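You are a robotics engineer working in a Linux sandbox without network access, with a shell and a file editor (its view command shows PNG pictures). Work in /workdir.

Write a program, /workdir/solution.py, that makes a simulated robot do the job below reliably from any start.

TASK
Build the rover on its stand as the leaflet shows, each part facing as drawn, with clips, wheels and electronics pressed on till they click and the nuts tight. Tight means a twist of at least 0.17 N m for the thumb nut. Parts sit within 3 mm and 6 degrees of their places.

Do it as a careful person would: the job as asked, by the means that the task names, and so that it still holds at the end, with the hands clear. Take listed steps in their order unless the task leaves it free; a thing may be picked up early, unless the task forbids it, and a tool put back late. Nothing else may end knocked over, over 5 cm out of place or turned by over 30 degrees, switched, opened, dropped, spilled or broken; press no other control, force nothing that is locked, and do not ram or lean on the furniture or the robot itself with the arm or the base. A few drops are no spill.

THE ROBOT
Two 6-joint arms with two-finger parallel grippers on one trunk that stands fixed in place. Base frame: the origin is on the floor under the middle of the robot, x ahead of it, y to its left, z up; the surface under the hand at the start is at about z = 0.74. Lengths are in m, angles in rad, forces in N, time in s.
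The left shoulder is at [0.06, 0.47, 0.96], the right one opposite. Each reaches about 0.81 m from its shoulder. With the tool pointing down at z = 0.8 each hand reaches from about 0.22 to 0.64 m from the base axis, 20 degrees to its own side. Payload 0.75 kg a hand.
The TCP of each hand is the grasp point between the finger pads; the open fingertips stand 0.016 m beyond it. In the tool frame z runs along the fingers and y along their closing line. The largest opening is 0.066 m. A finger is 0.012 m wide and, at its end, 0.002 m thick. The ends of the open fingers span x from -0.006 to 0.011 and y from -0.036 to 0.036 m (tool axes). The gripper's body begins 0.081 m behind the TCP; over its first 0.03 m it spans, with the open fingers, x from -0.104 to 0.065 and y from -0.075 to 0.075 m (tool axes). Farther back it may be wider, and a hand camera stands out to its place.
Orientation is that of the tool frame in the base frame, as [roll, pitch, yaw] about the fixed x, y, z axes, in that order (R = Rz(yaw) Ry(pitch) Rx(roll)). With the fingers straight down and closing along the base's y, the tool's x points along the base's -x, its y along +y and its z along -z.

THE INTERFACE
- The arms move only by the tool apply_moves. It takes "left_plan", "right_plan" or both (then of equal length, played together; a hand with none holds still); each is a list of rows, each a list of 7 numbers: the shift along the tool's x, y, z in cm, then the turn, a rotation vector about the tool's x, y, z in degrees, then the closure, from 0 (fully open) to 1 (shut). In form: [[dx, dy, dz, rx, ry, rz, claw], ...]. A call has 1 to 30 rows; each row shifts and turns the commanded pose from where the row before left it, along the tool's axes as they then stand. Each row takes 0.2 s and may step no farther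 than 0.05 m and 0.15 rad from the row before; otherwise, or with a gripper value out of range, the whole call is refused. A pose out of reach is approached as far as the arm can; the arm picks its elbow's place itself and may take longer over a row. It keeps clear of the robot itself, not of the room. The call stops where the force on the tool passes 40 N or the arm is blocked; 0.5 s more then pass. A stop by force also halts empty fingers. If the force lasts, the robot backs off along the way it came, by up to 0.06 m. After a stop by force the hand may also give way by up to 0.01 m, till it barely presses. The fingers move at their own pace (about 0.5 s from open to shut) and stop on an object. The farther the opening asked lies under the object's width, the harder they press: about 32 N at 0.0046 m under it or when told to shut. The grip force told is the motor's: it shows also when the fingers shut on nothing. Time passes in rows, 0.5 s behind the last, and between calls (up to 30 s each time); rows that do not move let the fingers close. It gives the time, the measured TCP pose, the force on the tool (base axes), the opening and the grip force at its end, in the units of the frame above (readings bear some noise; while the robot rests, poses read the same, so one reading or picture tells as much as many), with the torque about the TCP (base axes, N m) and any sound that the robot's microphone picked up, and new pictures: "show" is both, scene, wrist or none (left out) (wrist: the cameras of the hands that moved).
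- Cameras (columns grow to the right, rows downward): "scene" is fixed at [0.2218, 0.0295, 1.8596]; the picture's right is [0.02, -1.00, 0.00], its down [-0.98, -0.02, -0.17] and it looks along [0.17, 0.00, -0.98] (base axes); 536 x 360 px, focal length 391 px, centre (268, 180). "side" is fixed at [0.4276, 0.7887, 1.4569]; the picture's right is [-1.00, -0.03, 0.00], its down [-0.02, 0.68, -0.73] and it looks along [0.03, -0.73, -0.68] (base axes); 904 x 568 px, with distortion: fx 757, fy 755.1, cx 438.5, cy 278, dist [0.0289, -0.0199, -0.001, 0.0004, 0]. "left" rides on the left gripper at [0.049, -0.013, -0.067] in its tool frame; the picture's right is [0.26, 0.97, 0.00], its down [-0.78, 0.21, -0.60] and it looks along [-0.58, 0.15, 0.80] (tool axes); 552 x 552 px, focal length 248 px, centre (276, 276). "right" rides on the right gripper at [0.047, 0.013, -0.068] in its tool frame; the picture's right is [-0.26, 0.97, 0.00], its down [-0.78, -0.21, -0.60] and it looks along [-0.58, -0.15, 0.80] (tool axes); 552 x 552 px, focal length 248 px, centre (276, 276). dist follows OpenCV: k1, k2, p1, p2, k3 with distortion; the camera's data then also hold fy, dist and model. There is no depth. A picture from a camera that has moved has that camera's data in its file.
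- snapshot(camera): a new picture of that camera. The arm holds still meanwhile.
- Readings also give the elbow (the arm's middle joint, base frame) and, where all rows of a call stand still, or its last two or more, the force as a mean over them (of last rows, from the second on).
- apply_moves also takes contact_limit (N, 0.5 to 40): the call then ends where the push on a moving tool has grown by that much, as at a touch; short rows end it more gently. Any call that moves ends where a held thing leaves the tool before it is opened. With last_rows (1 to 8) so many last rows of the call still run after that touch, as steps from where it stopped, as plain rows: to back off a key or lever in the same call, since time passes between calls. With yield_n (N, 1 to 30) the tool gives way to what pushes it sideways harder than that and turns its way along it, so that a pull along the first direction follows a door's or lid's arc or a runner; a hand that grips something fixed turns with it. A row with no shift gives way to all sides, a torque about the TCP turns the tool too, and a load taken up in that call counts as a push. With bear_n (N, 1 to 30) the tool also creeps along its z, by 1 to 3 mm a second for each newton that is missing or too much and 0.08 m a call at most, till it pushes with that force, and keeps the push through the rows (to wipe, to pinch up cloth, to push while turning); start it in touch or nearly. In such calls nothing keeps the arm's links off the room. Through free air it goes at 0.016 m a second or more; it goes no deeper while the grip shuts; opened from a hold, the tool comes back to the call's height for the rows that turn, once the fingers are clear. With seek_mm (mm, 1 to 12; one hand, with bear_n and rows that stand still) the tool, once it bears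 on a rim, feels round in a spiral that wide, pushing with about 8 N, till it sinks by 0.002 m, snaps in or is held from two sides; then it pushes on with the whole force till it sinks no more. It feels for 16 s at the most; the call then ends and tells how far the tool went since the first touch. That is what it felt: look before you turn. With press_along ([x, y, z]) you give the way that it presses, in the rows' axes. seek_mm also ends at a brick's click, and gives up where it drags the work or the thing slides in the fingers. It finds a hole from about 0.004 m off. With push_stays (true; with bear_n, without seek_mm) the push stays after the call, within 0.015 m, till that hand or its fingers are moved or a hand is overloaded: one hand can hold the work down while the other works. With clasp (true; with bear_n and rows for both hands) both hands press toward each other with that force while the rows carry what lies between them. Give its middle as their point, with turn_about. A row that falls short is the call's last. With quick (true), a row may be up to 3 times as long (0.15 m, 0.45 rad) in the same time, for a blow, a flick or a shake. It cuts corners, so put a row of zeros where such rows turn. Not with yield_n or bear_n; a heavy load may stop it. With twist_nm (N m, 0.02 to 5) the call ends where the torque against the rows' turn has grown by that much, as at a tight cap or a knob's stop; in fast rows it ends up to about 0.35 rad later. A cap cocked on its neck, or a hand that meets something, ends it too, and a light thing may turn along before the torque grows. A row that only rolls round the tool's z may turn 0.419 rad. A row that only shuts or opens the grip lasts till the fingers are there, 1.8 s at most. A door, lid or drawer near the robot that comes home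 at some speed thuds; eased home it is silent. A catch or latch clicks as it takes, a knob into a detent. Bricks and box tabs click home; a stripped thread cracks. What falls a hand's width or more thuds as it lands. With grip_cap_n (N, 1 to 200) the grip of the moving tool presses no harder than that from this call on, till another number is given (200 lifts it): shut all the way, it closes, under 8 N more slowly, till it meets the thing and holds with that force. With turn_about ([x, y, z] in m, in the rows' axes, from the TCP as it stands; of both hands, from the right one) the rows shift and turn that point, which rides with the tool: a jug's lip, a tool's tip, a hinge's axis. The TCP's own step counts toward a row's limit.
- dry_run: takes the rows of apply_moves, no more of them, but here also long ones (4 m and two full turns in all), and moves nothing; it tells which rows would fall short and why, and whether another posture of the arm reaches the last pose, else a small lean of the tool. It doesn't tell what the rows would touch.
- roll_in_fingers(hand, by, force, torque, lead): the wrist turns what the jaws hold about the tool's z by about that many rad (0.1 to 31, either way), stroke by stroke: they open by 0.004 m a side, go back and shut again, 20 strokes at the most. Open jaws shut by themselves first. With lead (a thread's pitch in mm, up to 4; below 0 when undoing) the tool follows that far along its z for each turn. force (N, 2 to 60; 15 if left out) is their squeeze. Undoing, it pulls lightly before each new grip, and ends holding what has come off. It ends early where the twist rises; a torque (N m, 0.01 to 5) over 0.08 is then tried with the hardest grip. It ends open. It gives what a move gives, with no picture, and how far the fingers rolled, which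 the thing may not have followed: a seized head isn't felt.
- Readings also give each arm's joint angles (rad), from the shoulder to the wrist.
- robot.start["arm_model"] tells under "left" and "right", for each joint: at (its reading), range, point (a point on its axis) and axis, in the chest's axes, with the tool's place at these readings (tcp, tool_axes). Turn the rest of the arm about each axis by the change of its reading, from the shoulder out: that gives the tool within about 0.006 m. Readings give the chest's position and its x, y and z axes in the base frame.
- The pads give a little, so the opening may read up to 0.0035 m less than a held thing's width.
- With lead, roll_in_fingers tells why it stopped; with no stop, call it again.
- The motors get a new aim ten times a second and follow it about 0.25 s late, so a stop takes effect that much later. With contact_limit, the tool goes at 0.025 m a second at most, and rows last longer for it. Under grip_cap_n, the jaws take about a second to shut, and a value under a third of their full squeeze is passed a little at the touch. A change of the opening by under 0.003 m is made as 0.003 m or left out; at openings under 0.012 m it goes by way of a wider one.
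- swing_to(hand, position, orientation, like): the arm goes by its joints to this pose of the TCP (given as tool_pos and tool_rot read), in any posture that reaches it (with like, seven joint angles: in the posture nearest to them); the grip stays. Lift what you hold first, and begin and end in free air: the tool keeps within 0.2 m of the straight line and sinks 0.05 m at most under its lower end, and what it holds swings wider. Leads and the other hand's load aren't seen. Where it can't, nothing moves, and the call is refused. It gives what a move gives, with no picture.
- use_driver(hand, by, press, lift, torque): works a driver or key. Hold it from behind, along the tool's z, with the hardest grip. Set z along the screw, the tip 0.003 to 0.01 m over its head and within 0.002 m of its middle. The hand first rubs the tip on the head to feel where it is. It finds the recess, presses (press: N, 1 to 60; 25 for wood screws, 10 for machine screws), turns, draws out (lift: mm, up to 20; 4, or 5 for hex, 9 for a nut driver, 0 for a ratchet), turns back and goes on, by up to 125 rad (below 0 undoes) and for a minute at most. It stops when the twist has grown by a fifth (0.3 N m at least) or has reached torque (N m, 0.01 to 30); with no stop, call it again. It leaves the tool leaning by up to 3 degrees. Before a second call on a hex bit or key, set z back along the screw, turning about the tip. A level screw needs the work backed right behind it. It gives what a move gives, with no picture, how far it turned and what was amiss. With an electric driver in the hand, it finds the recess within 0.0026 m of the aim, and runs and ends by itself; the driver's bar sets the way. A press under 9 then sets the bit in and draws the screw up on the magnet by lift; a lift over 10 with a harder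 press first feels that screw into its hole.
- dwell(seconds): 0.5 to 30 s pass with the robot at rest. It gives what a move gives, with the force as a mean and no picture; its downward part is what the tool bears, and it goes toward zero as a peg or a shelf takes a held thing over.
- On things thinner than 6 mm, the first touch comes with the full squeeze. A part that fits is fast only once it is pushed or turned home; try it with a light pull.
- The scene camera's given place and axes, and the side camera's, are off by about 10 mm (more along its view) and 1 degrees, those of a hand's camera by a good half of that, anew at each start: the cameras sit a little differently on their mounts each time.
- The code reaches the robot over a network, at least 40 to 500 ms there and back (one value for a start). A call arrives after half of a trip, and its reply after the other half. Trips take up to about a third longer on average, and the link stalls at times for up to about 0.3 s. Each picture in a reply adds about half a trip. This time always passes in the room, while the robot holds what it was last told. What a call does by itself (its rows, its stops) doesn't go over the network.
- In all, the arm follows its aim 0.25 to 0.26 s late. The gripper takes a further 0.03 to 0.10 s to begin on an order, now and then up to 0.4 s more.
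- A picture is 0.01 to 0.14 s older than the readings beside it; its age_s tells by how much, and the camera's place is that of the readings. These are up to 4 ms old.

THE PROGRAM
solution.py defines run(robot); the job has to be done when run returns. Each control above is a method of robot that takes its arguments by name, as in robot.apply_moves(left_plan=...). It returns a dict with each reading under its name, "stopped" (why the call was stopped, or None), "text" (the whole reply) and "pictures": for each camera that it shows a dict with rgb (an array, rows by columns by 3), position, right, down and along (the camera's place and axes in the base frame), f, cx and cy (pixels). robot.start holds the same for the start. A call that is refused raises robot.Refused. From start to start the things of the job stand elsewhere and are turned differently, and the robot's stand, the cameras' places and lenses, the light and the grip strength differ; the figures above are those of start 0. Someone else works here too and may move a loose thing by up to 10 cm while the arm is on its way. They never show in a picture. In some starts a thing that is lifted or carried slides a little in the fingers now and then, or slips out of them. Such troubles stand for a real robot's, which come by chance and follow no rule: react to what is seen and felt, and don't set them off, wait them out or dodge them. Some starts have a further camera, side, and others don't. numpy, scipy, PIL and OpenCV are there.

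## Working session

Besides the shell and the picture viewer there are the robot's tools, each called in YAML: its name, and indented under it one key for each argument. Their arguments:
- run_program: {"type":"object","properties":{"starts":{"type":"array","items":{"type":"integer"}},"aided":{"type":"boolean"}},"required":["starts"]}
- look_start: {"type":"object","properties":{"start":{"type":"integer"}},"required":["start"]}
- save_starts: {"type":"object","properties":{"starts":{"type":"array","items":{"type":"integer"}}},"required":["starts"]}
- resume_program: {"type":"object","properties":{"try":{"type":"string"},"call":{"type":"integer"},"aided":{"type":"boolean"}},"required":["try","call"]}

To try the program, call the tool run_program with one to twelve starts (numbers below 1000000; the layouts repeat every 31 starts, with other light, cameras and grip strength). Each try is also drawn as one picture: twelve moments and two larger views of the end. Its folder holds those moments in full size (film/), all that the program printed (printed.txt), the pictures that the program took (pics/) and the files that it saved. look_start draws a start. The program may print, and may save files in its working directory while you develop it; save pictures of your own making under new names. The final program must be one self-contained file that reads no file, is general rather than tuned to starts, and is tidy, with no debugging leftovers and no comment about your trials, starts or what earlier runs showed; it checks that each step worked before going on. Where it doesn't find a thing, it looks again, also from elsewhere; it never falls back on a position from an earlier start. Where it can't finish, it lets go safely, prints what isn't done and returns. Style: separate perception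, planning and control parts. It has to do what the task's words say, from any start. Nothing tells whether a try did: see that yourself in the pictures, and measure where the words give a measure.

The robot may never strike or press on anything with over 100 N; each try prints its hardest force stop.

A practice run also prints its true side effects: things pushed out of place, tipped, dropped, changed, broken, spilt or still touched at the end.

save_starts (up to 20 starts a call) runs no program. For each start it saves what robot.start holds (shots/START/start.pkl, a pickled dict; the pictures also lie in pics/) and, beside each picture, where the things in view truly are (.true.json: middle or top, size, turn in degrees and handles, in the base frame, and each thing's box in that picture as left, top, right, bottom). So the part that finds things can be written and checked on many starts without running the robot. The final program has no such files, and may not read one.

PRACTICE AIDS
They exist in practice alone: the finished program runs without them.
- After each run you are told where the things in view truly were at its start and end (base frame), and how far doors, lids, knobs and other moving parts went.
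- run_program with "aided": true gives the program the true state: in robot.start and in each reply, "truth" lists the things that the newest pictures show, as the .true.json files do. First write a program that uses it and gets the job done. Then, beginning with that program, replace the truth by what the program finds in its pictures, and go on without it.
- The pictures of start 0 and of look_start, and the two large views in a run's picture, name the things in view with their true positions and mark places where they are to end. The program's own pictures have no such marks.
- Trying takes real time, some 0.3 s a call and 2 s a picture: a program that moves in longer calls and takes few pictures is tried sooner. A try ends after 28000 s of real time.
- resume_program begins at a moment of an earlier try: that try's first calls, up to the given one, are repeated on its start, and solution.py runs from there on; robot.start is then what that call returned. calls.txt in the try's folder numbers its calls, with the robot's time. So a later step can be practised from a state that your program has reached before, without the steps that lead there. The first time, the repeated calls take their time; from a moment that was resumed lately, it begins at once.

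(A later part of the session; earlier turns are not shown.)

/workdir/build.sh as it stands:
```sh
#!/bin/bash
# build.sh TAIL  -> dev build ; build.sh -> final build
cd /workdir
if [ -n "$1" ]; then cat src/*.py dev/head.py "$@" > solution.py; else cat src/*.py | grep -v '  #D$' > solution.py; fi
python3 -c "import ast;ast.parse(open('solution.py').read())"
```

```bash
cd /workdir && cat src/f_transfer.py; cat dev/t_drop.py; cat dev/t_plain.py; cat dev/head.py
```

```text
# ======================================================================================
# Planning: grasps, and chains of transfers that bring a part to its seat
# ======================================================================================

STROKE_STEP = 8 * DEG


class Grasp:
    """One way to pinch a kind of part; T is the tool's pose in the part's frame."""

    def __init__(self, T, width, cost):
        self.T, self.width, self.cost = T, width, cost
        self.opening = min(OPENING, round(width + 11))


@functools.lru_cache(maxsize=None)
def grasps_of(kind, pinches=None):
    grasps, itself = [], Thing(kind.body, np.eye(4))
    for (middle, axis, width, cost), sign, step in itertools.product(pinches or kind.pinches, SIDES, range(72)):
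        y, z = sign * np.array(axis), rot(step * 5 * DEG * np.array(axis)) @ turn_onto(EX, np.array(axis)) @ EY
        R = np.c_[np.cross(y, z), y, z]
        grasp = Grasp(pose(middle - R @ PAD, R), width, cost)
        if kind is WHEEL and z[2] > -0.6 or kind.axle is EZ and sign < 0:
            continue
        if (clearance(Thing(gripper_shape("left", grasp.opening), grasp.T), itself) > 0.6
                and clearance(Thing(gripper_shape("left", round(width)), grasp.T), itself) > -0.8):
            grasps.append(grasp)
    return grasps


class Stop:
    """A pose in which a part is taken up or put down: on the table, or in a seat on a host at a known pose.

    becomes: the stop into which a part sinks when it is let go here.
    """

    def __init__(self, T, seat=None, twists=(0,), becomes=None):
        self.T, self.seat, self.twists, self.becomes = T if seat is None else T @ seat.T, seat, twists, becomes or self
        self.way = -EZ if seat is None else T[:3, :3] @ seat.way
        self.out = -self.way * (25 if seat is None else seat.depth + 5)

    def poses(self, kind):
        """The part's poses that will do here, and their costs. Closing fingers may twist a loose part a little."""
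        poses = [spin(angle * EZ, apply(self.T, kind.shape.centre)) @ self.T @ kind.symmetries for angle in self.twists]
        return np.vstack(poses), np.repeat(np.abs(self.twists) * 15, len(kind.symmetries))


def stop_of(part):
    """The stop at which a part is now."""
    if part.seat:
        return Stop(part.T @ inv(part.seat.T), part.seat)
    return Stop(part.T, None, np.arange(-2, 3) * 7 * DEG if part.kind.axle is None else (0,))


def parking_spots(kind, obstacles, table, shoulders):
    """Roomy places on the table: some that both arms reach, and some that suit each one."""
    cell, corner = 5.0, np.array([150.0, -750.0])
    free = np.zeros((300, 150), np.uint8)

    def paint(points, value):
        cv2.fillConvexPoly(free, cv2.convexHull(np.rint((points[:, :2] - corner) / cell).astype(np.int32)), value)

    paint(table, 1)
    inside = cv2.distanceTransform(free, cv2.DIST_L2, 5) * cell
    free[:] = 1
    for thing in obstacles:
        paint(apply(thing.T, thing.shape.corners), 0)
    room = np.minimum(cv2.distanceTransform(free, cv2.DIST_L2, 5) * cell, np.where(inside > 0, inside + 25, 0))
    spots = np.moveaxis(np.mgrid[:300, :150][::-1], 0, -1) * cell + corner
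    reach = np.linalg.norm(spots[..., None, :] - np.array(shoulders)[:, :2], axis=-1)
    least = np.sort(kind.shape.high - kind.shape.low)[1] / 2 + 8
    worth = np.where(room > least, np.minimum(room - kind.shape.radius, 35), -np.inf)
    chosen = []
    for awkward, count in ((reach.max(-1) - 540, 4), (np.abs(reach[..., 0] - 430) - 60, 3), (np.abs(reach[..., 1] - 430) - 60, 3)):
        score = worth - 0.4 * np.maximum(awkward, 0) - 0.02 * np.abs(spots[..., 1])
        for _ in range(count):
            best = np.unravel_index(score.argmax(), score.shape)
            if np.isfinite(score[best]):
                chosen.append(spots[best])
                score = np.where(np.linalg.norm(spots - spots[best], axis=-1) < 45, -np.inf, score)
    return chosen


def parking_stops(kind, spots, rests):
    stops = []
    for spot, (number, rest) in itertools.product(spots, enumerate(rests)):
        for T in kind.headings(rest, 18):
            stops.append(Stop(placed(T, *spot, 0)))
            if number in kind.leans:
                stops.append(Stop(kind.grounded(stops[-1].T @ spin(kind.leans[number], kind.shape.centre)), becomes=stops[-1]))
    return stops


class Visit:
    """A hand at a stop: with which grasp, in which tool pose, and which loose parts are in its way."""

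    def __init__(self, stop, arm, grasp, T, blockers):
        self.stop, self.arm, self.grasp, self.T, self.blockers = stop, arm, grasp, T, blockers

    def space(self, kind):
        """What the hand and the part take up there."""
        return [Thing(gripper_shape(self.arm.hand, self.grasp.opening), self.T), Thing(kind.body, self.stop.T)]


class Transfers:
    """Searches for the cheapest chain of transfers, testing for collisions only what seems worth it.

    Stops come in the order: start, parking stops, goals. A hold is an arm with a grasp.
    """

    TRANSFER, BLOCKER, UNTESTED = 3.0, 7.0, 0.3

    def __init__(self, kind, holds, start, parking, goals, room, keep_out):
        self.kind, self.holds, self.room, self.keep_out = kind, holds, room, keep_out
        self.stops, self.goals = [start] + parking + goals, len(goals)
        self.becomes = np.array([self.stops.index(stop.becomes) for stop in self.stops])
        self.grips = np.array([grasp.T for _, grasp in holds])
        self.cost = [self.estimate(stop) + self.UNTESTED for stop in self.stops]
        self.edges, self.tested, self.fits = np.array([cost.min(0) for cost in self.cost]), {}, {}
        self.prices = np.array([grasp.cost for _, grasp in holds]) + self.TRANSFER

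    def estimate(self, stop):
        """The cost of each symmetry and hold at a stop, as far as reach and the table decide it."""
        poses, extra = stop.poses(self.kind)
        tools = poses[:, None] @ self.grips
        cost = np.full(tools.shape[:2], np.inf, np.float32)
        for arm in {arm for arm, _ in self.holds}:
            usable = [a is arm and (grasp.cost < CARRY_ONLY or not stop.seat) for a, grasp in self.holds]
            chosen = (tools[..., 2, 2] < -0.4) & (np.abs(tools[..., 2, 1]) < 0.3) & usable
            T = tools[chosen]
            raised = T.copy()
            raised[:, :3, 3] += stop.out + 8 * EZ
            q, above = arm.chain.solve(T), arm.chain.solve(raised)
            bulk = np.vstack([solid.corners for solid in gripper_shape(arm.hand, 30).solids[4:]])
            height = (T[:, 2, :3] @ bulk.T).min(1, initial=np.inf) + T[:, 2, 3] - TABLE_Z
            sight = unit(PAD - arm.calibration.mount()[:3, 3])
            own = (arm.chain.strain(q) + arm.chain.strain(above) / 2 + 1.5 * (1 + T[:, 2, 2]) + 10 * T[:, 2, 1] ** 2
                   + (0.2 if stop.seat is None else 0.6) * (1 - (T[:, 2, :3] @ sight) ** 2))
            for failed in arm.failures:
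                own = own + 2 * np.exp(-(((T - failed) * [1.7, 1.7, 1.7, 0.025]) ** 2).sum((1, 2)))
            cost[chosen] = np.where((height > 6) & (np.abs(q - above).max(1) < 0.8), own, np.inf)
        return cost + extra[:, None]

    def toll(self, things, least, room):
        """The cost of tight room around things, and the loose parts that touch them. At worst they may graze the stand."""
        cost, blockers = 0.0, set()
        for thing in things:
            for obstacle, distance in room.within(thing, 8):
                if distance >= least:
                    cost = max(cost, 1.5 * ((8 - distance) / 8) ** 2)
                elif obstacle.part is not None and obstacle.part.loose():
                    blockers.add(obstacle.part)
                elif obstacle.part is not None and obstacle.part.kind is STAND and distance > least - 4.5:
                    cost = max(cost, 6 + least - distance)
                else:
                    return np.inf, set()
        return cost + self.BLOCKER * len(blockers), blockers

    def test(self, number, symmetry, hold):
        stop, (arm, grasp) = self.stops[number], self.holds[hold]
        if number not in self.fits:
            parked = [Thing(self.kind.body, stop.T)] if 0 < number < len(self.stops) - self.goals else []
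            self.fits[number] = self.toll(parked, 5, self.room)
            self.cost[number] += self.fits[number][0] + self.toll(parked, 8, self.keep_out)[0]
            self.edges[number] = self.cost[number].min(0)
            return
        T, shape = stop.poses(self.kind)[0][symmetry] @ grasp.T, gripper_shape(arm.hand, grasp.opening)
        height = height_over_table(Thing(shape, T))
        cost, blockers = np.inf, set()
        if height > 0.7:
            cost, blockers = self.toll([Thing(shape, pose(rise * EZ) @ T) for rise in (0, 18, 45)], 1.0, self.room)
        self.cost[number][symmetry, hold] += cost + 0.3 * max(0.0, 3 - height) - self.UNTESTED
        self.edges[number, hold] = self.cost[number][:, hold].min()
        self.tested[number, symmetry, hold] = Visit(stop, arm, grasp, T, blockers | self.fits[number][1])

    def cheapest(self, in_hand, fewest):
        """The cost and the stop and hold of each visit of the best chain by the costs known so far."""
        reached, rounds, best = np.r_[0, np.full(len(self.stops) - 1, np.inf)], [], (np.inf, [])
        for count in range(1, 5):
            taking = reached[:, None] + self.edges[self.becomes]
            if in_hand and count == 1:
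                taking[0] = np.r_[0, np.full(len(self.holds) - 1, np.inf)]
            origin = taking.argmin(0)
            putting = taking.min(0) + self.prices + self.edges
            rounds.append((origin, putting.argmin(1)))
            reached = putting.min(1)
            stop = len(self.stops) - self.goals + reached[-self.goals:].argmin()
            if count >= fewest and reached[stop] < best[0]:
                best = (reached[stop], [])
                for origins, holds in rounds[::-1]:
                    hold = holds[stop]
                    best[1][:0] = [(self.becomes[origins[hold]], hold), (stop, hold)]
                    stop = origins[hold]
            reached[0] = reached[-self.goals:] = np.inf
            if reached.min() + self.TRANSFER > best[0]:
                break
        return best

    def search(self, in_hand=False, fewest=1):
        """The cost and the visits of the best chain. in_hand: the first hold has the part already."""
        for _ in range(2500):
            cost, chain = self.cheapest(in_hand, fewest)
            keys = [(stop, self.cost[stop][:, hold].argmin(), hold) for stop, hold in chain[in_hand:]]
            open_keys = [key for key in keys if key not in self.tested]
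            if not open_keys:
                return cost, [self.tested[key] for key in keys]
            for key in open_keys:
                self.test(*key)
        return np.inf, []


def plan_pinch(arms, part, obstacles, pinches=None):
    """The cost and the visits for pinching a part where it is, among these obstacles."""
    holds = [(arm, grasp) for arm in arms for grasp in grasps_of(part.kind, pinches)]
    stop, room = stop_of(part), Room(obstacles)
    return Transfers(part.kind, holds, stop, [], [stop], room, room).search()


def plan_fetch(world, arms, part):
    """The visits for catching a part across its middle at any heading, with the fingers clear of it till they shut."""
    spot = Part(SPOT, pose([*part.middle()[:2], max(part.middle()[2], TABLE_Z + 8)]))
    return plan_pinch(arms, spot, world.obstacles(part) + [Thing(part.body, part.T)])[1]


def plan_transfers(world, arms, part, goals, holder=None, aside=False, keep_out=()):
    """The visits that bring a part to one of the goals. holder: the arm that has it; aside: by way of the table."""
    holds = [(arm, grasp) for arm in arms for grasp in grasps_of(part.kind)]
    if holder:
        holds.insert(0, (holder, Grasp(inv(part.T), part.width, 0)))
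    obstacles, keep_out = world.obstacles(part), [*world.unsafe(), *keep_out]
    start, rooms = Stop(np.eye(4)) if holder else stop_of(part), (Room(obstacles), Room(keep_out))
    cost, visits = (np.inf, []) if aside else Transfers(part.kind, holds, start, [], goals, *rooms).search(bool(holder))
    if cost > 2 * Transfers.TRANSFER + 1:
        shoulders = [arm.chain.shoulder for arm in arms]
        spots = parking_spots(part.kind, obstacles + keep_out, world.table, shoulders)
        search = Transfers(part.kind, holds, start, parking_stops(part.kind, spots, part.kind.usual_rests), goals, *rooms)
        cost, visits = search.search(bool(holder), 1 + aside)
        if cost > 3 * Transfers.TRANSFER + 10:
            fixed = [thing for thing in obstacles if thing.part is None or not thing.part.loose()]
            spots += parking_spots(part.kind, fixed + keep_out, world.table, shoulders)[:4]
            rests = part.kind.usual_rests if visits else part.kind.rests
            search = Transfers(part.kind, holds, start, parking_stops(part.kind, spots, rests), goals, *rooms)
            cost, visits = search.search(bool(holder), 1 + aside)
    note("plan", part.kind.name, round(float(cost), 1), *[f"| {v.arm.hand[0]} w{v.grasp.width:.0f} {v.stop.T[:3, 3].round()} tilt {angle_between(v.T[:3, 2], -EZ) / DEG:.0f} {[b.kind.name for b in v.blockers] or ''}" for v in visits])  #D
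    return cost, visits


def plan_unloading(world, arm):
    """A tool pose in which a load, however it hangs in the fingers, is just over a free place; or None."""
    obstacles, tool = world.obstacles(), arm.tool()
    router = Router(arm.chain, arm.bodies(), Room(obstacles))
    spots = parking_spots(arm.held.kind, obstacles + world.unsafe(), world.table, [arm.chain.shoulder] * 2)
    for spot, yaw in itertools.product(spots, (0, 30, -30, 60, -60, 90, -90, 135, -135, 180)):
        T = spin(yaw * DEG * EZ) @ tool
        height = min(height_over_table(Thing(body.shape, T @ body.T)) for body in arm.bodies())
        T = pose([*spot - apply(T @ arm.held.T, arm.held.shape.centre)[:2], 2 - height]) @ T
        q = arm.chain.solve(np.array([T, pose(20 * EZ) @ T]))
        if arm.chain.allows(q).all() and router.margin(q, 1) >= 1:
            return T
    return None


def plan_stroke(world, arms, nut):
    """The arm and its tool's poses, a step of turning apart and in the nut's frame, for the best stroke to screw it on."""
    room, best = Room(world.obstacles(nut)), (np.inf, None, None)
    for arm, grasp in itertools.product(arms, grasps_of(NUT)):
        if grasp.T[2, 2] > -0.45 or grasp.cost:
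            continue
        tools = np.array([spin(-k * STROKE_STEP * EZ) @ pose(EZ) @ grasp.T for k in range(70)])
        q = arm.chain.solve(nut.T @ tools)
        strain = np.maximum(arm.chain.strain(q), arm.chain.strain(arm.chain.solve(pose(30 * EZ) @ nut.T @ tools)))

        @functools.lru_cache(maxsize=None)
        def clear(k, opening, rise):
            return room.around(Thing(gripper_shape(arm.hand, opening), pose(rise * EZ) @ nut.T @ tools[k]), 1.5) >= 1.5

        windows = [(5 / (j - i) ** 0.7 + strain[i:j + 1].mean() + 0.2 * strain[i:j + 1].max() + 1 + grasp.T[2, 2], i, j)
                   for i in range(45) for j in range(i + 3, i + 26) if np.abs(np.diff(q[i:j + 1], axis=0)).max() < 0.4]
        for cost, i, j in sorted(windows):
            if cost >= best[0]:
                break
            if all(clear(k % 45, 24, -1) and clear(k % 45, 32, 9) for k in range(i, j + 1)) and clear(i, 32, -1):
                best = (cost, arm, tools[i:j + 1])
    note("stroke", round(best[0], 2), best[1] and (best[1].hand, len(best[2]), round(angle_between(best[2][0][:3, 2], -EZ) / DEG)))  #D
    return best[1:]
import random as _random
_S=int(_os.getcwd().rsplit('start',1)[-1]) if 'start' in _os.getcwd() else 0
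_RNG=_random.Random(_S);_travel=Arm.travel;_row=Arm.row;_COUNT=[None];_DROPS=collections.Counter()
def _chance(kind):
    early=kind in (CHASSIS,BATTERY,MOTOR,CLIP,WHEEL)
    if _DROPS[kind]>=(2 if KIT[kind]>1 else 1): return 0
    if _S%2==0: return (0.6 if kind is WHEEL else 0.35) if early else 0.15
    return 0 if early else 0.3 if KIT[kind]>1 else 0.45
def _drop_row(self,command):
    if _COUNT[0] is not None:
        _COUNT[0]-=1
        if _COUNT[0]==0: self.closure=float(np.clip(1-(self.opening+10)/OPENING,0,1))
    return _row(self,command)
def _drop_travel(self,legs,**options):
    if self.held is None or hasattr(self.held,'judged'): return _travel(self,legs,**options)
    self.held.judged=True
    if _RNG.random()>=_chance(self.held.kind) or self.lost: return _travel(self,legs,**options)
    path=[q for leg in legs for q in self.paced(leg,40)];k=_RNG.randrange(1,max(2,len(path)-1))
    _DROPS[self.held.kind]+=1;_COUNT[0]=k;self.bias=np.eye(4)
    self.follow(path[:k+3]);_COUNT[0]=None;self.closure=1.0
    note('DROPPED',self.held.kind.name,k,'of',len(path),'at',apply(self.tool(),PAD).round())
    return False
Arm.travel=_drop_travel;Arm.row=_drop_row
Builder.fill=lambda self,seat: self.persist(lambda:self.advance(seat),lambda:self.filled(seat),6)
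def run(robot):
    _LOG[0]=open('log.txt','w');robot=Recorder(robot)
    st=Builder(robot)
    try: st.work();checkpoint(st)
    except Exception: note(_tb.format_exc());print('FAILED')
import pickle as _pickle, os as _os, time as _time, sys as _sys, traceback as _tb
np.set_printoptions(precision=2,suppress=True,linewidth=220)
_LOG=[None];_CALLS=[0];_T0=_time.process_time();_SIM=[0]
def note(*a):
    s=f'[{_CALLS[0]} {_SIM[0]:.0f}s cpu{_time.process_time()-_T0:.0f}] '+' '.join(str(x) for x in a)
    if _LOG[0]: _LOG[0].write(s+'\n');_LOG[0].flush()
    else: print(s)
_MOVES=[]
def note_move(arm,q,way): _MOVES.append((_CALLS[0],arm.hand,q,way,arm.reading,arm.command,arm.force,arm.trim.copy()))
class Recorder:
    def __init__(s,robot):
        s.robot=robot;s.start=robot.start;s.Refused=robot.Refused;s.f=open('tape.pkl','wb');s.dump('start',{},robot.start)
    def dump(s,name,k,r):
        r=dict(r)
        if name!='start' and r.get('pictures'): r['pictures']={c:{a:(cv2.imencode('.png',b)[1] if a=='rgb' else b) for a,b in p.items()} for c,p in r['pictures'].items()}
        _pickle.dump((_CALLS[0],name,k,r),s.f);s.f.flush()
    def __getattr__(s,name):
        def call(**k):
            _CALLS[0]+=1
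            r=getattr(s.robot,name)(**k);_SIM[0]=r.get('time_s',_SIM[0]);s.dump(name,k,r);return r
        return call
def read_tape(path):
    out=[]
    with open(path,'rb') as f:
        while True:
            try: out.append(_pickle.load(f))
            except (EOFError,_pickle.UnpicklingError): return out
def unpack(r):
    r=dict(r)
    if r.get('pictures'): r['pictures']={c:{a:(cv2.imdecode(b,1) if a=='rgb' and b.ndim<3 else b) for a,b in p.items()} for c,p in r['pictures'].items()}
    return r
class Replay:
    class Refused(Exception): pass
    class End(BaseException): pass
    def __init__(s,path,at=None):
        s.tape=read_tape(path+'/tape.pkl');s.start=s.tape[0][3];s.k=0
        if at is not None: s.k=[t[0] for t in s.tape].index(at)
    def __getattr__(s,name):
        def call(**k):
            s.k+=1
            if s.k>=len(s.tape): raise s.End()
            n,nm,kk,r=s.tape[s.k];_CALLS[0]=n;_SIM[0]=r.get('time_s',_SIM[0])
            assert nm==name,(n,nm,name)
            return unpack(r)
        return call
class _P(_pickle.Pickler):
    def persistent_id(s,o):
        if isinstance(o,(Recorder,Replay)): return ('robot',)
        if isinstance(o,Kind): return ('kind',o.name)
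        if isinstance(o,type) and globals().get(o.__name__) is o and o.__module__==Kind.__module__: return ('class',o.__name__)
        if isinstance(o,Shape):
            for k in globals().values():
                if isinstance(k,Kind):
                    if k.shape is o: return ('shape',k.name)
                    if k.body is o: return ('body',k.name)
    def reducer_override(s,o):
        if type(o).__module__==Kind.__module__ and not isinstance(o,type) and hasattr(o,'__dict__') and globals().get(type(o).__name__) is type(o):
            import copyreg
            return copyreg._reconstructor,(type(o),object,None),o.__dict__
        return NotImplemented
def save_state(o,path):
    with open(path,'wb') as f: _P(f).dump((_CALLS[0],o))
def load_state(path,robot=None):
    kinds={k.name:k for k in globals().values() if isinstance(k,Kind)}
    class U(_pickle.Unpickler):
        def persistent_load(s,p):
            return robot if p[0]=='robot' else globals()[p[1]] if p[0]=='class' else kinds[p[1]] if p[0]=='kind' else getattr(kinds[p[1]],p[0])
    n,o=U(open(path,'rb')).load();_CALLS[0]=n;return o
def note_look(st,arm,picture,focus):
    if not _LOG[0]: return
    _os.makedirs('looks',exist_ok=True)
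    things=[Part(p.kind,p.T) for p in st.world.parts if picture.share_seen(p)>0.1 and norm(p.middle()-picture.T[:3,3])<350]
    if arm.held: things.append(Part(arm.held.kind,picture.T@inv(arm.calibration.mount())@arm.held.T))
    save_state((picture.T,picture.f,picture.centre,arm.hand,picture.opening,arm.calibration.mount(),things,arm.held is not None),f'looks/{_CALLS[0]}.pkl')
def checkpoint(st):
    if _LOG[0]: save_state(st,f'state{_CALLS[0]}.pkl');note('checkpoint',sum(st.filled(s) for s in st.seats))
def revive(path,robot):
    st=load_state(path,robot);st.__class__=Builder;old=getattr(st,'seats',[]);st.seats=[x for step in assembly_steps() for x in step]
    st.__dict__.setdefault('clearings',collections.Counter());st.__dict__.setdefault('searches',0);st.world.__dict__.setdefault('around_deck',[]);st.world.__dict__.setdefault('disturbed',set());st.__dict__.setdefault('surveys',0);st.prepared=True;st.retired=False
    for p in st.world.parts+[s.part for s in st.world.sightings]:
        p.__dict__.setdefault('levels',None);p.__dict__.setdefault('checked',False);p.__dict__.setdefault('absences',0);p.__dict__.setdefault('turned',0);p.__dict__.setdefault('fast',p.seat is not None)
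        if p.seat is not None and p.seat not in st.seats: p.seat=min([x for x in st.seats if x.kind is p.kind],key=lambda x:norm((x.T-p.seat.T)[:3,3]))
    for a in st.arms:
        c=a.calibration
        for k,v in dict(aim=a.reading,bias=np.zeros(3),sounds='',failures=[]).items(): a.__dict__.setdefault(k,v)
        if not hasattr(a,'told'): a.restart(a.command,True)
        if a.bias.ndim==1: a.bias=np.eye(4)
        if not hasattr(c,'local'): c.local,c.local_doubt,c.locality=np.zeros(6),np.diag(c.LOCAL_SPREAD**2),np.zeros(6)
    return st
```

```bash
cd /workdir && ./build.sh && cp solution.py tmp/final_045.py; for d in runs/03[5-9]_* runs/04[0-3]_*; do if [ -f $d/log.txt ]; then grep -H -E "TROUBLE.*(slipped|stopped|left|dropped)" $d/log.txt | cut -c1-150; fi; done | head -60
```

```text
runs/036_start23/log.txt:[825 1967s cpu2] TROUBLE the arm was stopped
runs/036_start23/log.txt:[828 1972s cpu2] TROUBLE the arm was stopped on its way
runs/038_start45/log.txt:[556 1398s cpu172] TROUBLE the arm was stopped on its way
runs/038_start45/log.txt:[635 1594s cpu205] TROUBLE the arm was stopped
runs/038_start47/log.txt:[371 875s cpu100] TROUBLE the arm was stopped
runs/038_start47/log.txt:[387 902s cpu101] TROUBLE the arm was stopped
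runs/038_start47/log.txt:[397 918s cpu102] TROUBLE the arm was stopped
runs/038_start49/log.txt:[68 246s cpu57] TROUBLE the arm was stopped on its way
runs/038_start49/log.txt:[119 387s cpu66] TROUBLE the arm was stopped
runs/038_start51/log.txt:[521 1438s cpu149] TROUBLE the thumb nut has slipped
runs/038_start51/log.txt:[837 2262s cpu170] TROUBLE the thumb nut has slipped
runs/040_start56/log.txt:[593 1536s cpu128] TROUBLE the arm was stopped
runs/040_start61/log.txt:[99 386s cpu125] TROUBLE the arm was stopped
runs/042_start66/log.txt:[463 1330s cpu104] TROUBLE the arm was stopped
runs/042_start75/log.txt:[159 531s cpu105] TROUBLE the arm was stopped on its way
runs/043_start104/log.txt:[388 1037s cpu144] TROUBLE the arm was stopped on its way
runs/043_start105/log.txt:[363 1004s cpu123] TROUBLE the arm was stopped on its way
runs/043_start116/log.txt:[163 504s cpu73] TROUBLE the arm was stopped
runs/043_start93/log.txt:[506 1318s cpu144] TROUBLE the arm was stopped on its way
runs/043_start93/log.txt:[940 2126s cpu171] TROUBLE the arm was stopped on its way
```

```bash
cd /workdir && cat src/g_control.py src/f_planning.py
```

```text
# ======================================================================================
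# Control: one arm
# ======================================================================================

class Trouble(Exception):
    """A step did not go as planned."""


class Arm:
    """Moves one arm by its joints, allowing for their give and friction. Poses and postures are true ones.

    failures: the tool's poses in which a grasp or a fitting went wrong.
    """

    STIFFNESS = np.array([45.0, 250, 230, 12, 115, 12])
    SAG = np.array([0, 2.85, 2.0, 0, 4.0, 0]) / 1000
    FRICTION = np.array([2.0, 3.5, 3.0, 1.0, 1.0, 2.0]) / 1000
    LOAD_FRICTION = np.array([0, 1.35, 0.2, 0, 0, 0]) / 1000
    DEADBAND = np.array([0.25, 0.5, 0.5, 1.0, 1.0, 2.0]) / 1000

    def __init__(self, robot, hand):
        self.robot, self.hand, side = robot, hand, 1 if hand == "left" else -1
        self.signs = np.array([-side, 1, 1, -side, 1, -side])
        self.chain = Chain((60, 470 * side, 960))
        self.home = np.array([0.35 * side, -0.5, 2.2, 0, 1.4, 0])
        self.closure, self.bias, self.held, self.sounds, self.failures = 0.0, np.eye(4), None, "", []
        self.read(robot.start)
        mount = inv(self.chain.tool(self.reading)) @ Picture(robot.start["pictures"][hand]).T
        self.calibration = Calibration(self.chain, mount)
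        self.restart(self.reading, True)

    def restart(self, command, lost):
        """Takes a posture for the robot's own aim. lost: whether that is only a guess."""
        self.aim, self.command, self.told, self.lost = self.reading, command, self.chain.tool(command), lost

    def read(self, reply):
        """Takes over a reply's readings; the tool's pose sharpens the joint angles."""
        q = np.array(reply[self.hand + "_joint angles"])[[0, 1, 3, 4, 5, 6]] * self.signs
        told = pose(np.array(reply[self.hand + "_tool_pos"]) * 1000,
                    Rotation.from_euler("xyz", reply[self.hand + "_tool_rot"]).as_matrix())
        origins, axes, _, T = self.chain.links(q)
        weights = np.repeat([1 / 0.08, 1 / 0.001], 3)
        slope = carried_along(T[:3, 3], origins, axes).T * weights[:, None]
        self.reading = q + np.linalg.solve(slope.T @ slope + np.eye(6) / 0.001 ** 2, slope.T @ (gap(T, told) * weights))
        self.opening = reply[self.hand + "_width"] * 1000
        self.force = np.array(reply.get(self.hand + "_mean force") or reply[self.hand + "_ft_force"])
        self.reply, self.sounds = reply, self.sounds + str(reply.get("heard") or "")
        if reply.get('heard'): note('HEARD', reply['heard'])  #D

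    def posture(self):
        return self.calibration.true(self.reading)

    def tool(self):
        return self.chain.tool(self.posture())

    def clicked(self):
        """Whether the last thing heard was a part snapping in, and not one popping off."""
        return self.sounds.rfind("snap") > self.sounds.rfind("pop")

    def gripping(self):
        """Whether the fingers are shut on something."""
        return self.closure == 1 and self.opening > 2.5

    def slipped(self):
        """Whether the fingers no longer have their load by the faces by which they lifted it."""
        return not self.gripping() or abs(self.opening - self.held.width) > 4

    def lead(self, q, way):
        """How far the command has to lie beyond a posture that is reached in this direction."""
        torque = self.chain.links(q)[2]
        drag = way * (self.FRICTION + self.LOAD_FRICTION * np.abs(torque))
        return drag - self.SAG * torque

    def swing(self, command):
        """Sets the robot's own aim outright. Only in free air."""
        T = self.chain.tool(command)
        self.read(self.robot.swing_to(hand=self.hand, position=(T[:3, 3] / 1000).tolist(),
                                      orientation=Rotation.from_matrix(T[:3, :3]).as_euler("xyz").tolist(),
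                                      like=np.insert(command * self.signs, 2, 0).tolist()))
        self.restart(command, False)

    def spaced(self, commands):
        """Commanded postures, with more between them where a row would be too long."""
        spaced, last = [], self.command
        for command in commands:
            for count in itertools.count(1):
                postures = last + (command - last) * np.linspace(0, 1, count + 1)[:, None]
                poses = self.chain.tool(postures)
                steps = np.array([gap(np.eye(4), inv(a) @ b) for a, b in zip(poses, poses[1:])])
                if np.linalg.norm(steps[:, :3], axis=1).max() < 48 and np.linalg.norm(steps[:, 3:], axis=1).max() < 0.145:
                    break
            spaced, last = spaced + list(postures[1:]), command
        return spaced

    def row(self, command):
        """The next row, toward a commanded posture. Rows count to two decimals; the rest goes into later ones."""
        step = gap(np.eye(4), inv(self.told) @ self.chain.tool(command))
        shift, turn = np.round(step[:3] / 10, 2), np.round(step[3:] / DEG, 2)
        self.command, self.told = command, self.told @ pose(shift * 10, rot(turn * DEG))
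        return [float(value) for value in (*shift, *turn, self.closure)]

    def send(self, commands, **options):
        """Plays commanded postures. Returns False if the robot stopped or fell short."""
        commands = self.spaced(commands)
        while commands:
            count = 30 if len(commands) > 34 else len(commands) if len(commands) <= 30 else len(commands) - 5
            rows, commands = [self.row(command) for command in commands[:count]], commands[count:]
            reply = self.robot.apply_moves(**{self.hand + "_plan": rows}, **({} if commands else options))
            self.read(reply)
            if reply["stopped"] or "out of reach" in reply["text"] or "would meet" in reply["text"]:
                note("STOPPED", self.hand, reply["stopped"] or reply["text"][:300].replace("\n", " "))  #D
                self.restart(self.reading + self.lead(self.reading, 0) / 2, True)
                return False
        return True

    def follow(self, path, still=0, push=None, **options):
        """Goes through postures, a row for each. push: a force (N) at the fingertips that swells meanwhile, then ends."""
        command, commands = self.command, []
        for goal in self.calibration.reading(np.array(path)):
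            way = np.where(np.abs(goal - self.aim) > self.DEADBAND, np.sign(goal - self.aim), 0)
            self.aim = np.where(way, goal, self.aim)
            low, high = self.aim + self.lead(self.aim, -1), self.aim + self.lead(self.aim, 1)
            command = np.where(way < 0, low, np.where(way > 0, high, np.clip(command, low, high)))
            commands.append(command)
        if push is not None:
            origins, axes, _, T = self.chain.links(self.aim)
            torque = carried_along(apply(T, FINGERTIP), origins, axes)[:, :3] @ push / 1000
            shares = np.r_[0, 0.35, 0.7, np.ones(len(commands) + 3), 0.5, 0]
            commands = list(commands + [command] * 8 + np.outer(shares, torque / self.STIFFNESS))
        return self.send(commands + commands[-1:] * still, **options)

    def paced(self, leg, speed):
        """Postures along a leg, a row apart, that start and end gently. Speed: mm a row."""
        leg = np.array(leg)
        fine = np.vstack([leg[:1]] + [sweep(a, b, 40)[1:] for a, b in zip(leg, leg[1:])])
        poses = self.chain.tool(fine)
        steps = np.array([gap(a, b) for a, b in zip(poses, poses[1:])])
        lengths = np.maximum(np.linalg.norm(steps[:, :3], axis=1) / speed, np.linalg.norm(steps[:, 3:], axis=1) / 0.14)
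        marks = np.r_[0, np.cumsum(np.maximum(lengths, np.abs(np.diff(fine, axis=0)).max(1) / 0.2) + 1e-9)]
        count = int(np.ceil(marks[-1] + 1.5))
        pace = np.minimum(1, 0.25 + 0.4 * np.minimum(np.arange(count), np.arange(count)[::-1]))
        at = np.cumsum(pace) / pace.sum() * marks[-1]
        return [np.array([np.interp(mark, marks, column) for column in fine.T]) for mark in at]

    def travel(self, legs, **options):
        if self.lost:
            with contextlib.suppress(self.robot.Refused):
                self.swing(self.reading + self.lead(self.reading, 0))
        self.bias = np.eye(4)
        return self.follow([q for leg in legs for q in self.paced(leg, 40)], **options)

    def glide(self, *poses, step=4.0, turn=0.05, still=2, **options):
        """Moves the tool straight from one nearby pose to the next, by about a step a row."""
        if not self.follow(self.line(poses, step, turn), still, **options):
            raise Trouble("the arm was stopped")

    def wind(self, poses, twist_nm):
        """Turns the tool through nearby poses. Returns whether the twist rose by so much that it ended there."""
        if self.follow(self.line(poses, 4.0, 0.15), twist_nm=twist_nm):
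            return False
        if "torque grew" not in str(self.reply["stopped"]):
            raise Trouble("the arm was stopped")
        self.relax()
        return True

    def line(self, poses, step, turn):
        first = self.calibration.true(self.aim)
        stops, path = [self.chain.tool(first)] + [self.bias @ T for T in poses], []
        for start, end in zip(stops, stops[1:]):
            miss = gap(start, end)
            count = int(max(norm(miss[:3]) / step, norm(miss[3:]) / turn)) + 1
            path += [blend(start, end, share) for share in np.linspace(0, 1, count + 1)[1:]]
        q = self.chain.solve(np.array(path))
        q[:, [3, 5]] = np.unwrap(np.vstack([first, q])[:, [3, 5]], axis=0)[1:]
        return np.clip(q, self.chain.LOW - 0.01, self.chain.HIGH + 0.01)

    def learn(self, point):
        """Allows from now on for how far the tool, at one of its points, fell short of its aim."""
        wanted = inv(self.bias) @ self.chain.tool(self.calibration.true(self.aim)) @ pose(point)
        miss = gap(self.tool() @ pose(point), wanted)
        self.bias = twist(miss * np.repeat([0.65, 0.5], 3), wanted[:3, 3]) @ self.bias

    def close_in(self, T, point, way, distances, **options):
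        """Nears a pose in short steps through free air, each of which corrects the next."""
        for distance in distances:
            self.glide(pose(-way * distance) @ T, **(options if distance == distances[-1] else {}))
            self.learn(point)

    def reach_in(self, T, distances):
        """Lowers the open fingers into a pose. If something keeps them from it, they rise again."""
        self.close_in(T, PAD, -EZ, distances)
        note("reached", apply(T, PAD) - apply(self.tool(), PAD))  #D
        if norm(apply(T, PAD) - apply(self.tool(), PAD)) > 6:
            self.failures.append(T)
            self.relax()
            self.glide(pose(30 * EZ) @ self.tool())
            raise Trouble("the open fingers meet something")

    def relax(self):
        """Takes back any push."""
        self.aim = self.reading
        self.send([self.reading + self.lead(self.reading, 0)] * 2)

    def set_opening(self, opening, **options):
        self.closure = float(np.clip(1 - opening / OPENING, 0, 1))
        self.send([self.command] * 2, **options)
        note("opening", opening, round(self.opening, 1), self.reply[self.hand + "_gripper_force"])  #D

    def picture(self):
        """The picture that came with the last move, or a new one."""
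        data = (self.reply.get("pictures") or {}).get(self.hand) if self.reply is not self.robot.start else None
        if data is None:
            self.send([self.command] * 2, show="wrist")
            data = self.reply["pictures"].get(self.hand) or self.robot.snapshot(camera=self.hand)["pictures"][self.hand]
        self.reply = {**self.reply, "pictures": None}
        return WristPicture(data, self.calibration, self.reading, self.opening, self.held is not None)

    def holds(self, kind):
        return self.held is not None and self.held.kind is kind

    def bodies(self):
        """The gripper and its load, in the tool's frame."""
        gripper = Thing(gripper_shape(self.hand, round(self.opening)), np.eye(4))
        return [gripper] + ([Thing(self.held.body, self.held.T)] if self.held else [])


# ======================================================================================
# Planning: room around the hand, routes and viewpoints
# ======================================================================================

FAR = 30.0


def clearance(a, b):
    """The least distance between two things (below 0 if they overlap), or FAR if it is more."""
    to_a = inv(a.T) @ b.T
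    spheres = a.shape.distances(apply(to_a, b.shape.centres)) - b.shape.radii
    near_a, near_b = (spheres < FAR).any(1), (spheres < FAR).any(0)
    if not near_a.any():
        return FAR
    least = FAR
    for shape, chosen, points in ((a.shape, near_a, apply(to_a, b.shape.probes)),
                                  (b.shape, near_b, apply(inv(to_a), a.shape.probes))):
        centres, radii = shape.centres[chosen], shape.radii[chosen, None]
        low, high = np.maximum((centres - radii).min(0), shape.low), np.minimum((centres + radii).max(0), shape.high)
        points = points[((points > low - least) & (points < high + least)).all(1)]
        if len(points):
            least = min(least, float(shape.distances(points, chosen).min()))
    return least


class Room:
    """Tells how much room moving things have among obstacles."""

    def __init__(self, obstacles):
        self.obstacles = obstacles
        corners = [apply(thing.T, thing.shape.corners) for thing in obstacles]
        self.low, self.high = np.array([c.min(0) for c in corners]), np.array([c.max(0) for c in corners])

    def around(self, thing, enough=-np.inf):
        """The least distance to an obstacle; the search ends early once it is under enough."""
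        corners = apply(thing.T, thing.shape.corners)
        apart = np.maximum(self.low - corners.max(0), corners.min(0) - self.high).max(1)
        least = FAR
        for number in np.argsort(apart):
            if apart[number] >= least or least < enough:
                break
            least = min(least, clearance(thing, self.obstacles[number]))
        return least

    def within(self, thing, distance):
        """The obstacles that are nearer than a distance, and how near."""
        corners = apply(thing.T, thing.shape.corners)
        apart = np.maximum(self.low - corners.max(0), corners.min(0) - self.high).max(1)
        pairs = [(self.obstacles[k], clearance(thing, self.obstacles[k])) for k in np.flatnonzero(apart < distance)]
        return [(obstacle, room) for obstacle, room in pairs if room < distance]


def height_over_table(thing):
    return float((thing.shape.corners @ thing.T[2, :3]).min() + thing.T[2, 3] - TABLE_Z)


def straight(chain, T, shift, step=8.0):
    """Postures that move the tool from a pose along a line, as nearly as the joints allow."""
    shares = np.linspace(0, 1, max(2, int(np.ceil(norm(shift) / step)) + 1))
    poses = np.repeat(T[None], len(shares), 0)
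    poses[:, :3, 3] += shares[:, None] * shift
    q = chain.solve(poses)
    q[:, [3, 5]] = np.unwrap(q[:, [3, 5]], axis=0)
    return np.clip(q, chain.LOW + 1e-6, chain.HIGH - 1e-6)


def sweep(start, end, step=20.0):
    """Postures on the way from one to another, about a step apart at the hand."""
    length = np.abs(end - start) @ [600, 600, 500, 150, 250, 110]
    return start + (end - start) * np.linspace(0, 1, int(length / step) + 2)[:, None]


class Router:
    """Finds free ways for a hand and what it holds. Bodies are things placed in the tool's frame."""

    RISES = (0, 45, 90, 150, 230)

    def __init__(self, chain, bodies, room):
        self.chain, self.bodies, self.room = chain, bodies, room

    def margin(self, postures, enough):
        least = FAR
        for T in self.chain.tool(np.array(postures)):
            for body in self.bodies:
                moved = Thing(body.shape, T @ body.T)
                least = min(least, height_over_table(moved), self.room.around(moved, enough))
            if least < enough:
                break
        return least

    def headroom(self, T, shift):
        """The least room around the bodies as they shift from a pose and then rise."""
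        way = [shift / 2] + [shift + rise * EZ for rise in range(0, 100, 12)]
        return min(self.room.around(Thing(body.shape, pose(step) @ T @ body.T)) for step in way for body in self.bodies)

    def sidestep(self, T):
        """The shift that takes the bodies out from under what would keep them from rising."""
        shifts = [length * rot(k * 30 * DEG * EZ) @ EX + 3 * EZ for length in (12, 24, 40, 60) for k in range(12)]
        return max(shifts, key=lambda shift: min(self.headroom(T, shift), 7) - norm(shift) / 25)

    def exits(self, q, safe):
        """Ways up from a posture that come no nearer to anything than is safe, or than it is already."""
        T, needed, ways = self.chain.tool(q), min(self.margin([q], -5) - 1.5, safe), []
        for rise in self.RISES:
            way = np.vstack([q, straight(self.chain, T, rise * EZ, 15)[1:]]) if rise else q[None]
            if rise and (np.abs(np.diff(way, axis=0)).max() > 0.6 or self.margin(way[len(ways[-1]):], needed) < needed):
                break
            ways.append(way)
        return ways

    def route(self, start, end):
        """Legs from one posture to another, or None."""
        for (safe, wanted), folded in itertools.product(((5, 22), (5, 9), (0, 9), (-3, 4)), (False, True)):
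            pairs = itertools.product(self.exits(start, safe), self.exits(end, safe))
            for up, down in sorted(pairs, key=lambda pair: len(pair[0]) + len(pair[1])):
                stops = [up[-1], down[-1]]
                if folded:
                    stops[1:1] = [np.r_[q[0], -0.55, 1.9, q[3:]] for q in stops]
                if self.margin(stops, wanted) < wanted:
                    continue
                if all(self.margin(sweep(a, b), wanted) >= wanted for a, b in zip(stops, stops[1:])):
                    return [leg for leg in [up, *zip(stops, stops[1:]), down[::-1]] if len(leg) > 1]
        return None


def search_pattern(way, span, pitch):
    """Offsets across a direction at which to feel for a seat, in widening rings, and turns for a part with a wide span."""
    R, turn = turn_onto(EZ, way), 1.6 / span if span > 40 else 0.0
    offsets = [R @ [np.sin(a), np.cos(a), 0] * ring * pitch for ring, count in enumerate((1, 6, 10))
               for a in np.arange(count) * 2 * np.pi / count]
    offsets.sort(key=lambda offset: round(norm(offset) - 0.3 * abs(offset[2]) - 0.1 * offset[2], 1))
    centred = [(offsets[0], share * turn) for share in ((0, 0, 1, -1) if turn else (0, 0))]
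    return centred + list(zip(offsets[1:], itertools.cycle((0, turn / 2, -turn / 2))))


def viewpoints(chain, mount, target, distance, direction, near, roll=None):
    """Postures, the best first, in which the camera has a point in the clear part of its picture."""
    aim = mount[:3, :3] @ unit([0, -0.38, 1])
    leans = [rot(lean * DEG * np.array([np.cos(a), np.sin(a), 0])) for lean in (0, 10, 20, 30, 42, 55)
             for a in np.arange(12 if lean else 1) * np.pi / 6]
    rolls = turns(2, np.arange(18) * np.pi / 9) @ turn_onto(aim, EZ)
    R = (turn_onto(EZ, direction) @ np.array(leans)[:, None] @ rolls).reshape(-1, 3, 3)
    poses = np.repeat(np.eye(4)[None], len(R), 0)
    poses[:, :3, :3], poses[:, :3, 3] = R, target - R @ (aim * distance + mount[:3, 3])
    q = chain.solve(poses)
    cost = chain.strain(q) + 2.5 * np.arccos(np.clip(R @ aim @ unit(direction), -1, 1))
    cost += 0.1 * np.abs(q - near).sum(1) if roll is None else 0.6 * np.abs(q[:, 5] - roll)
    return [q[k] for k in np.argsort(cost) if np.isfinite(cost[k])]
```

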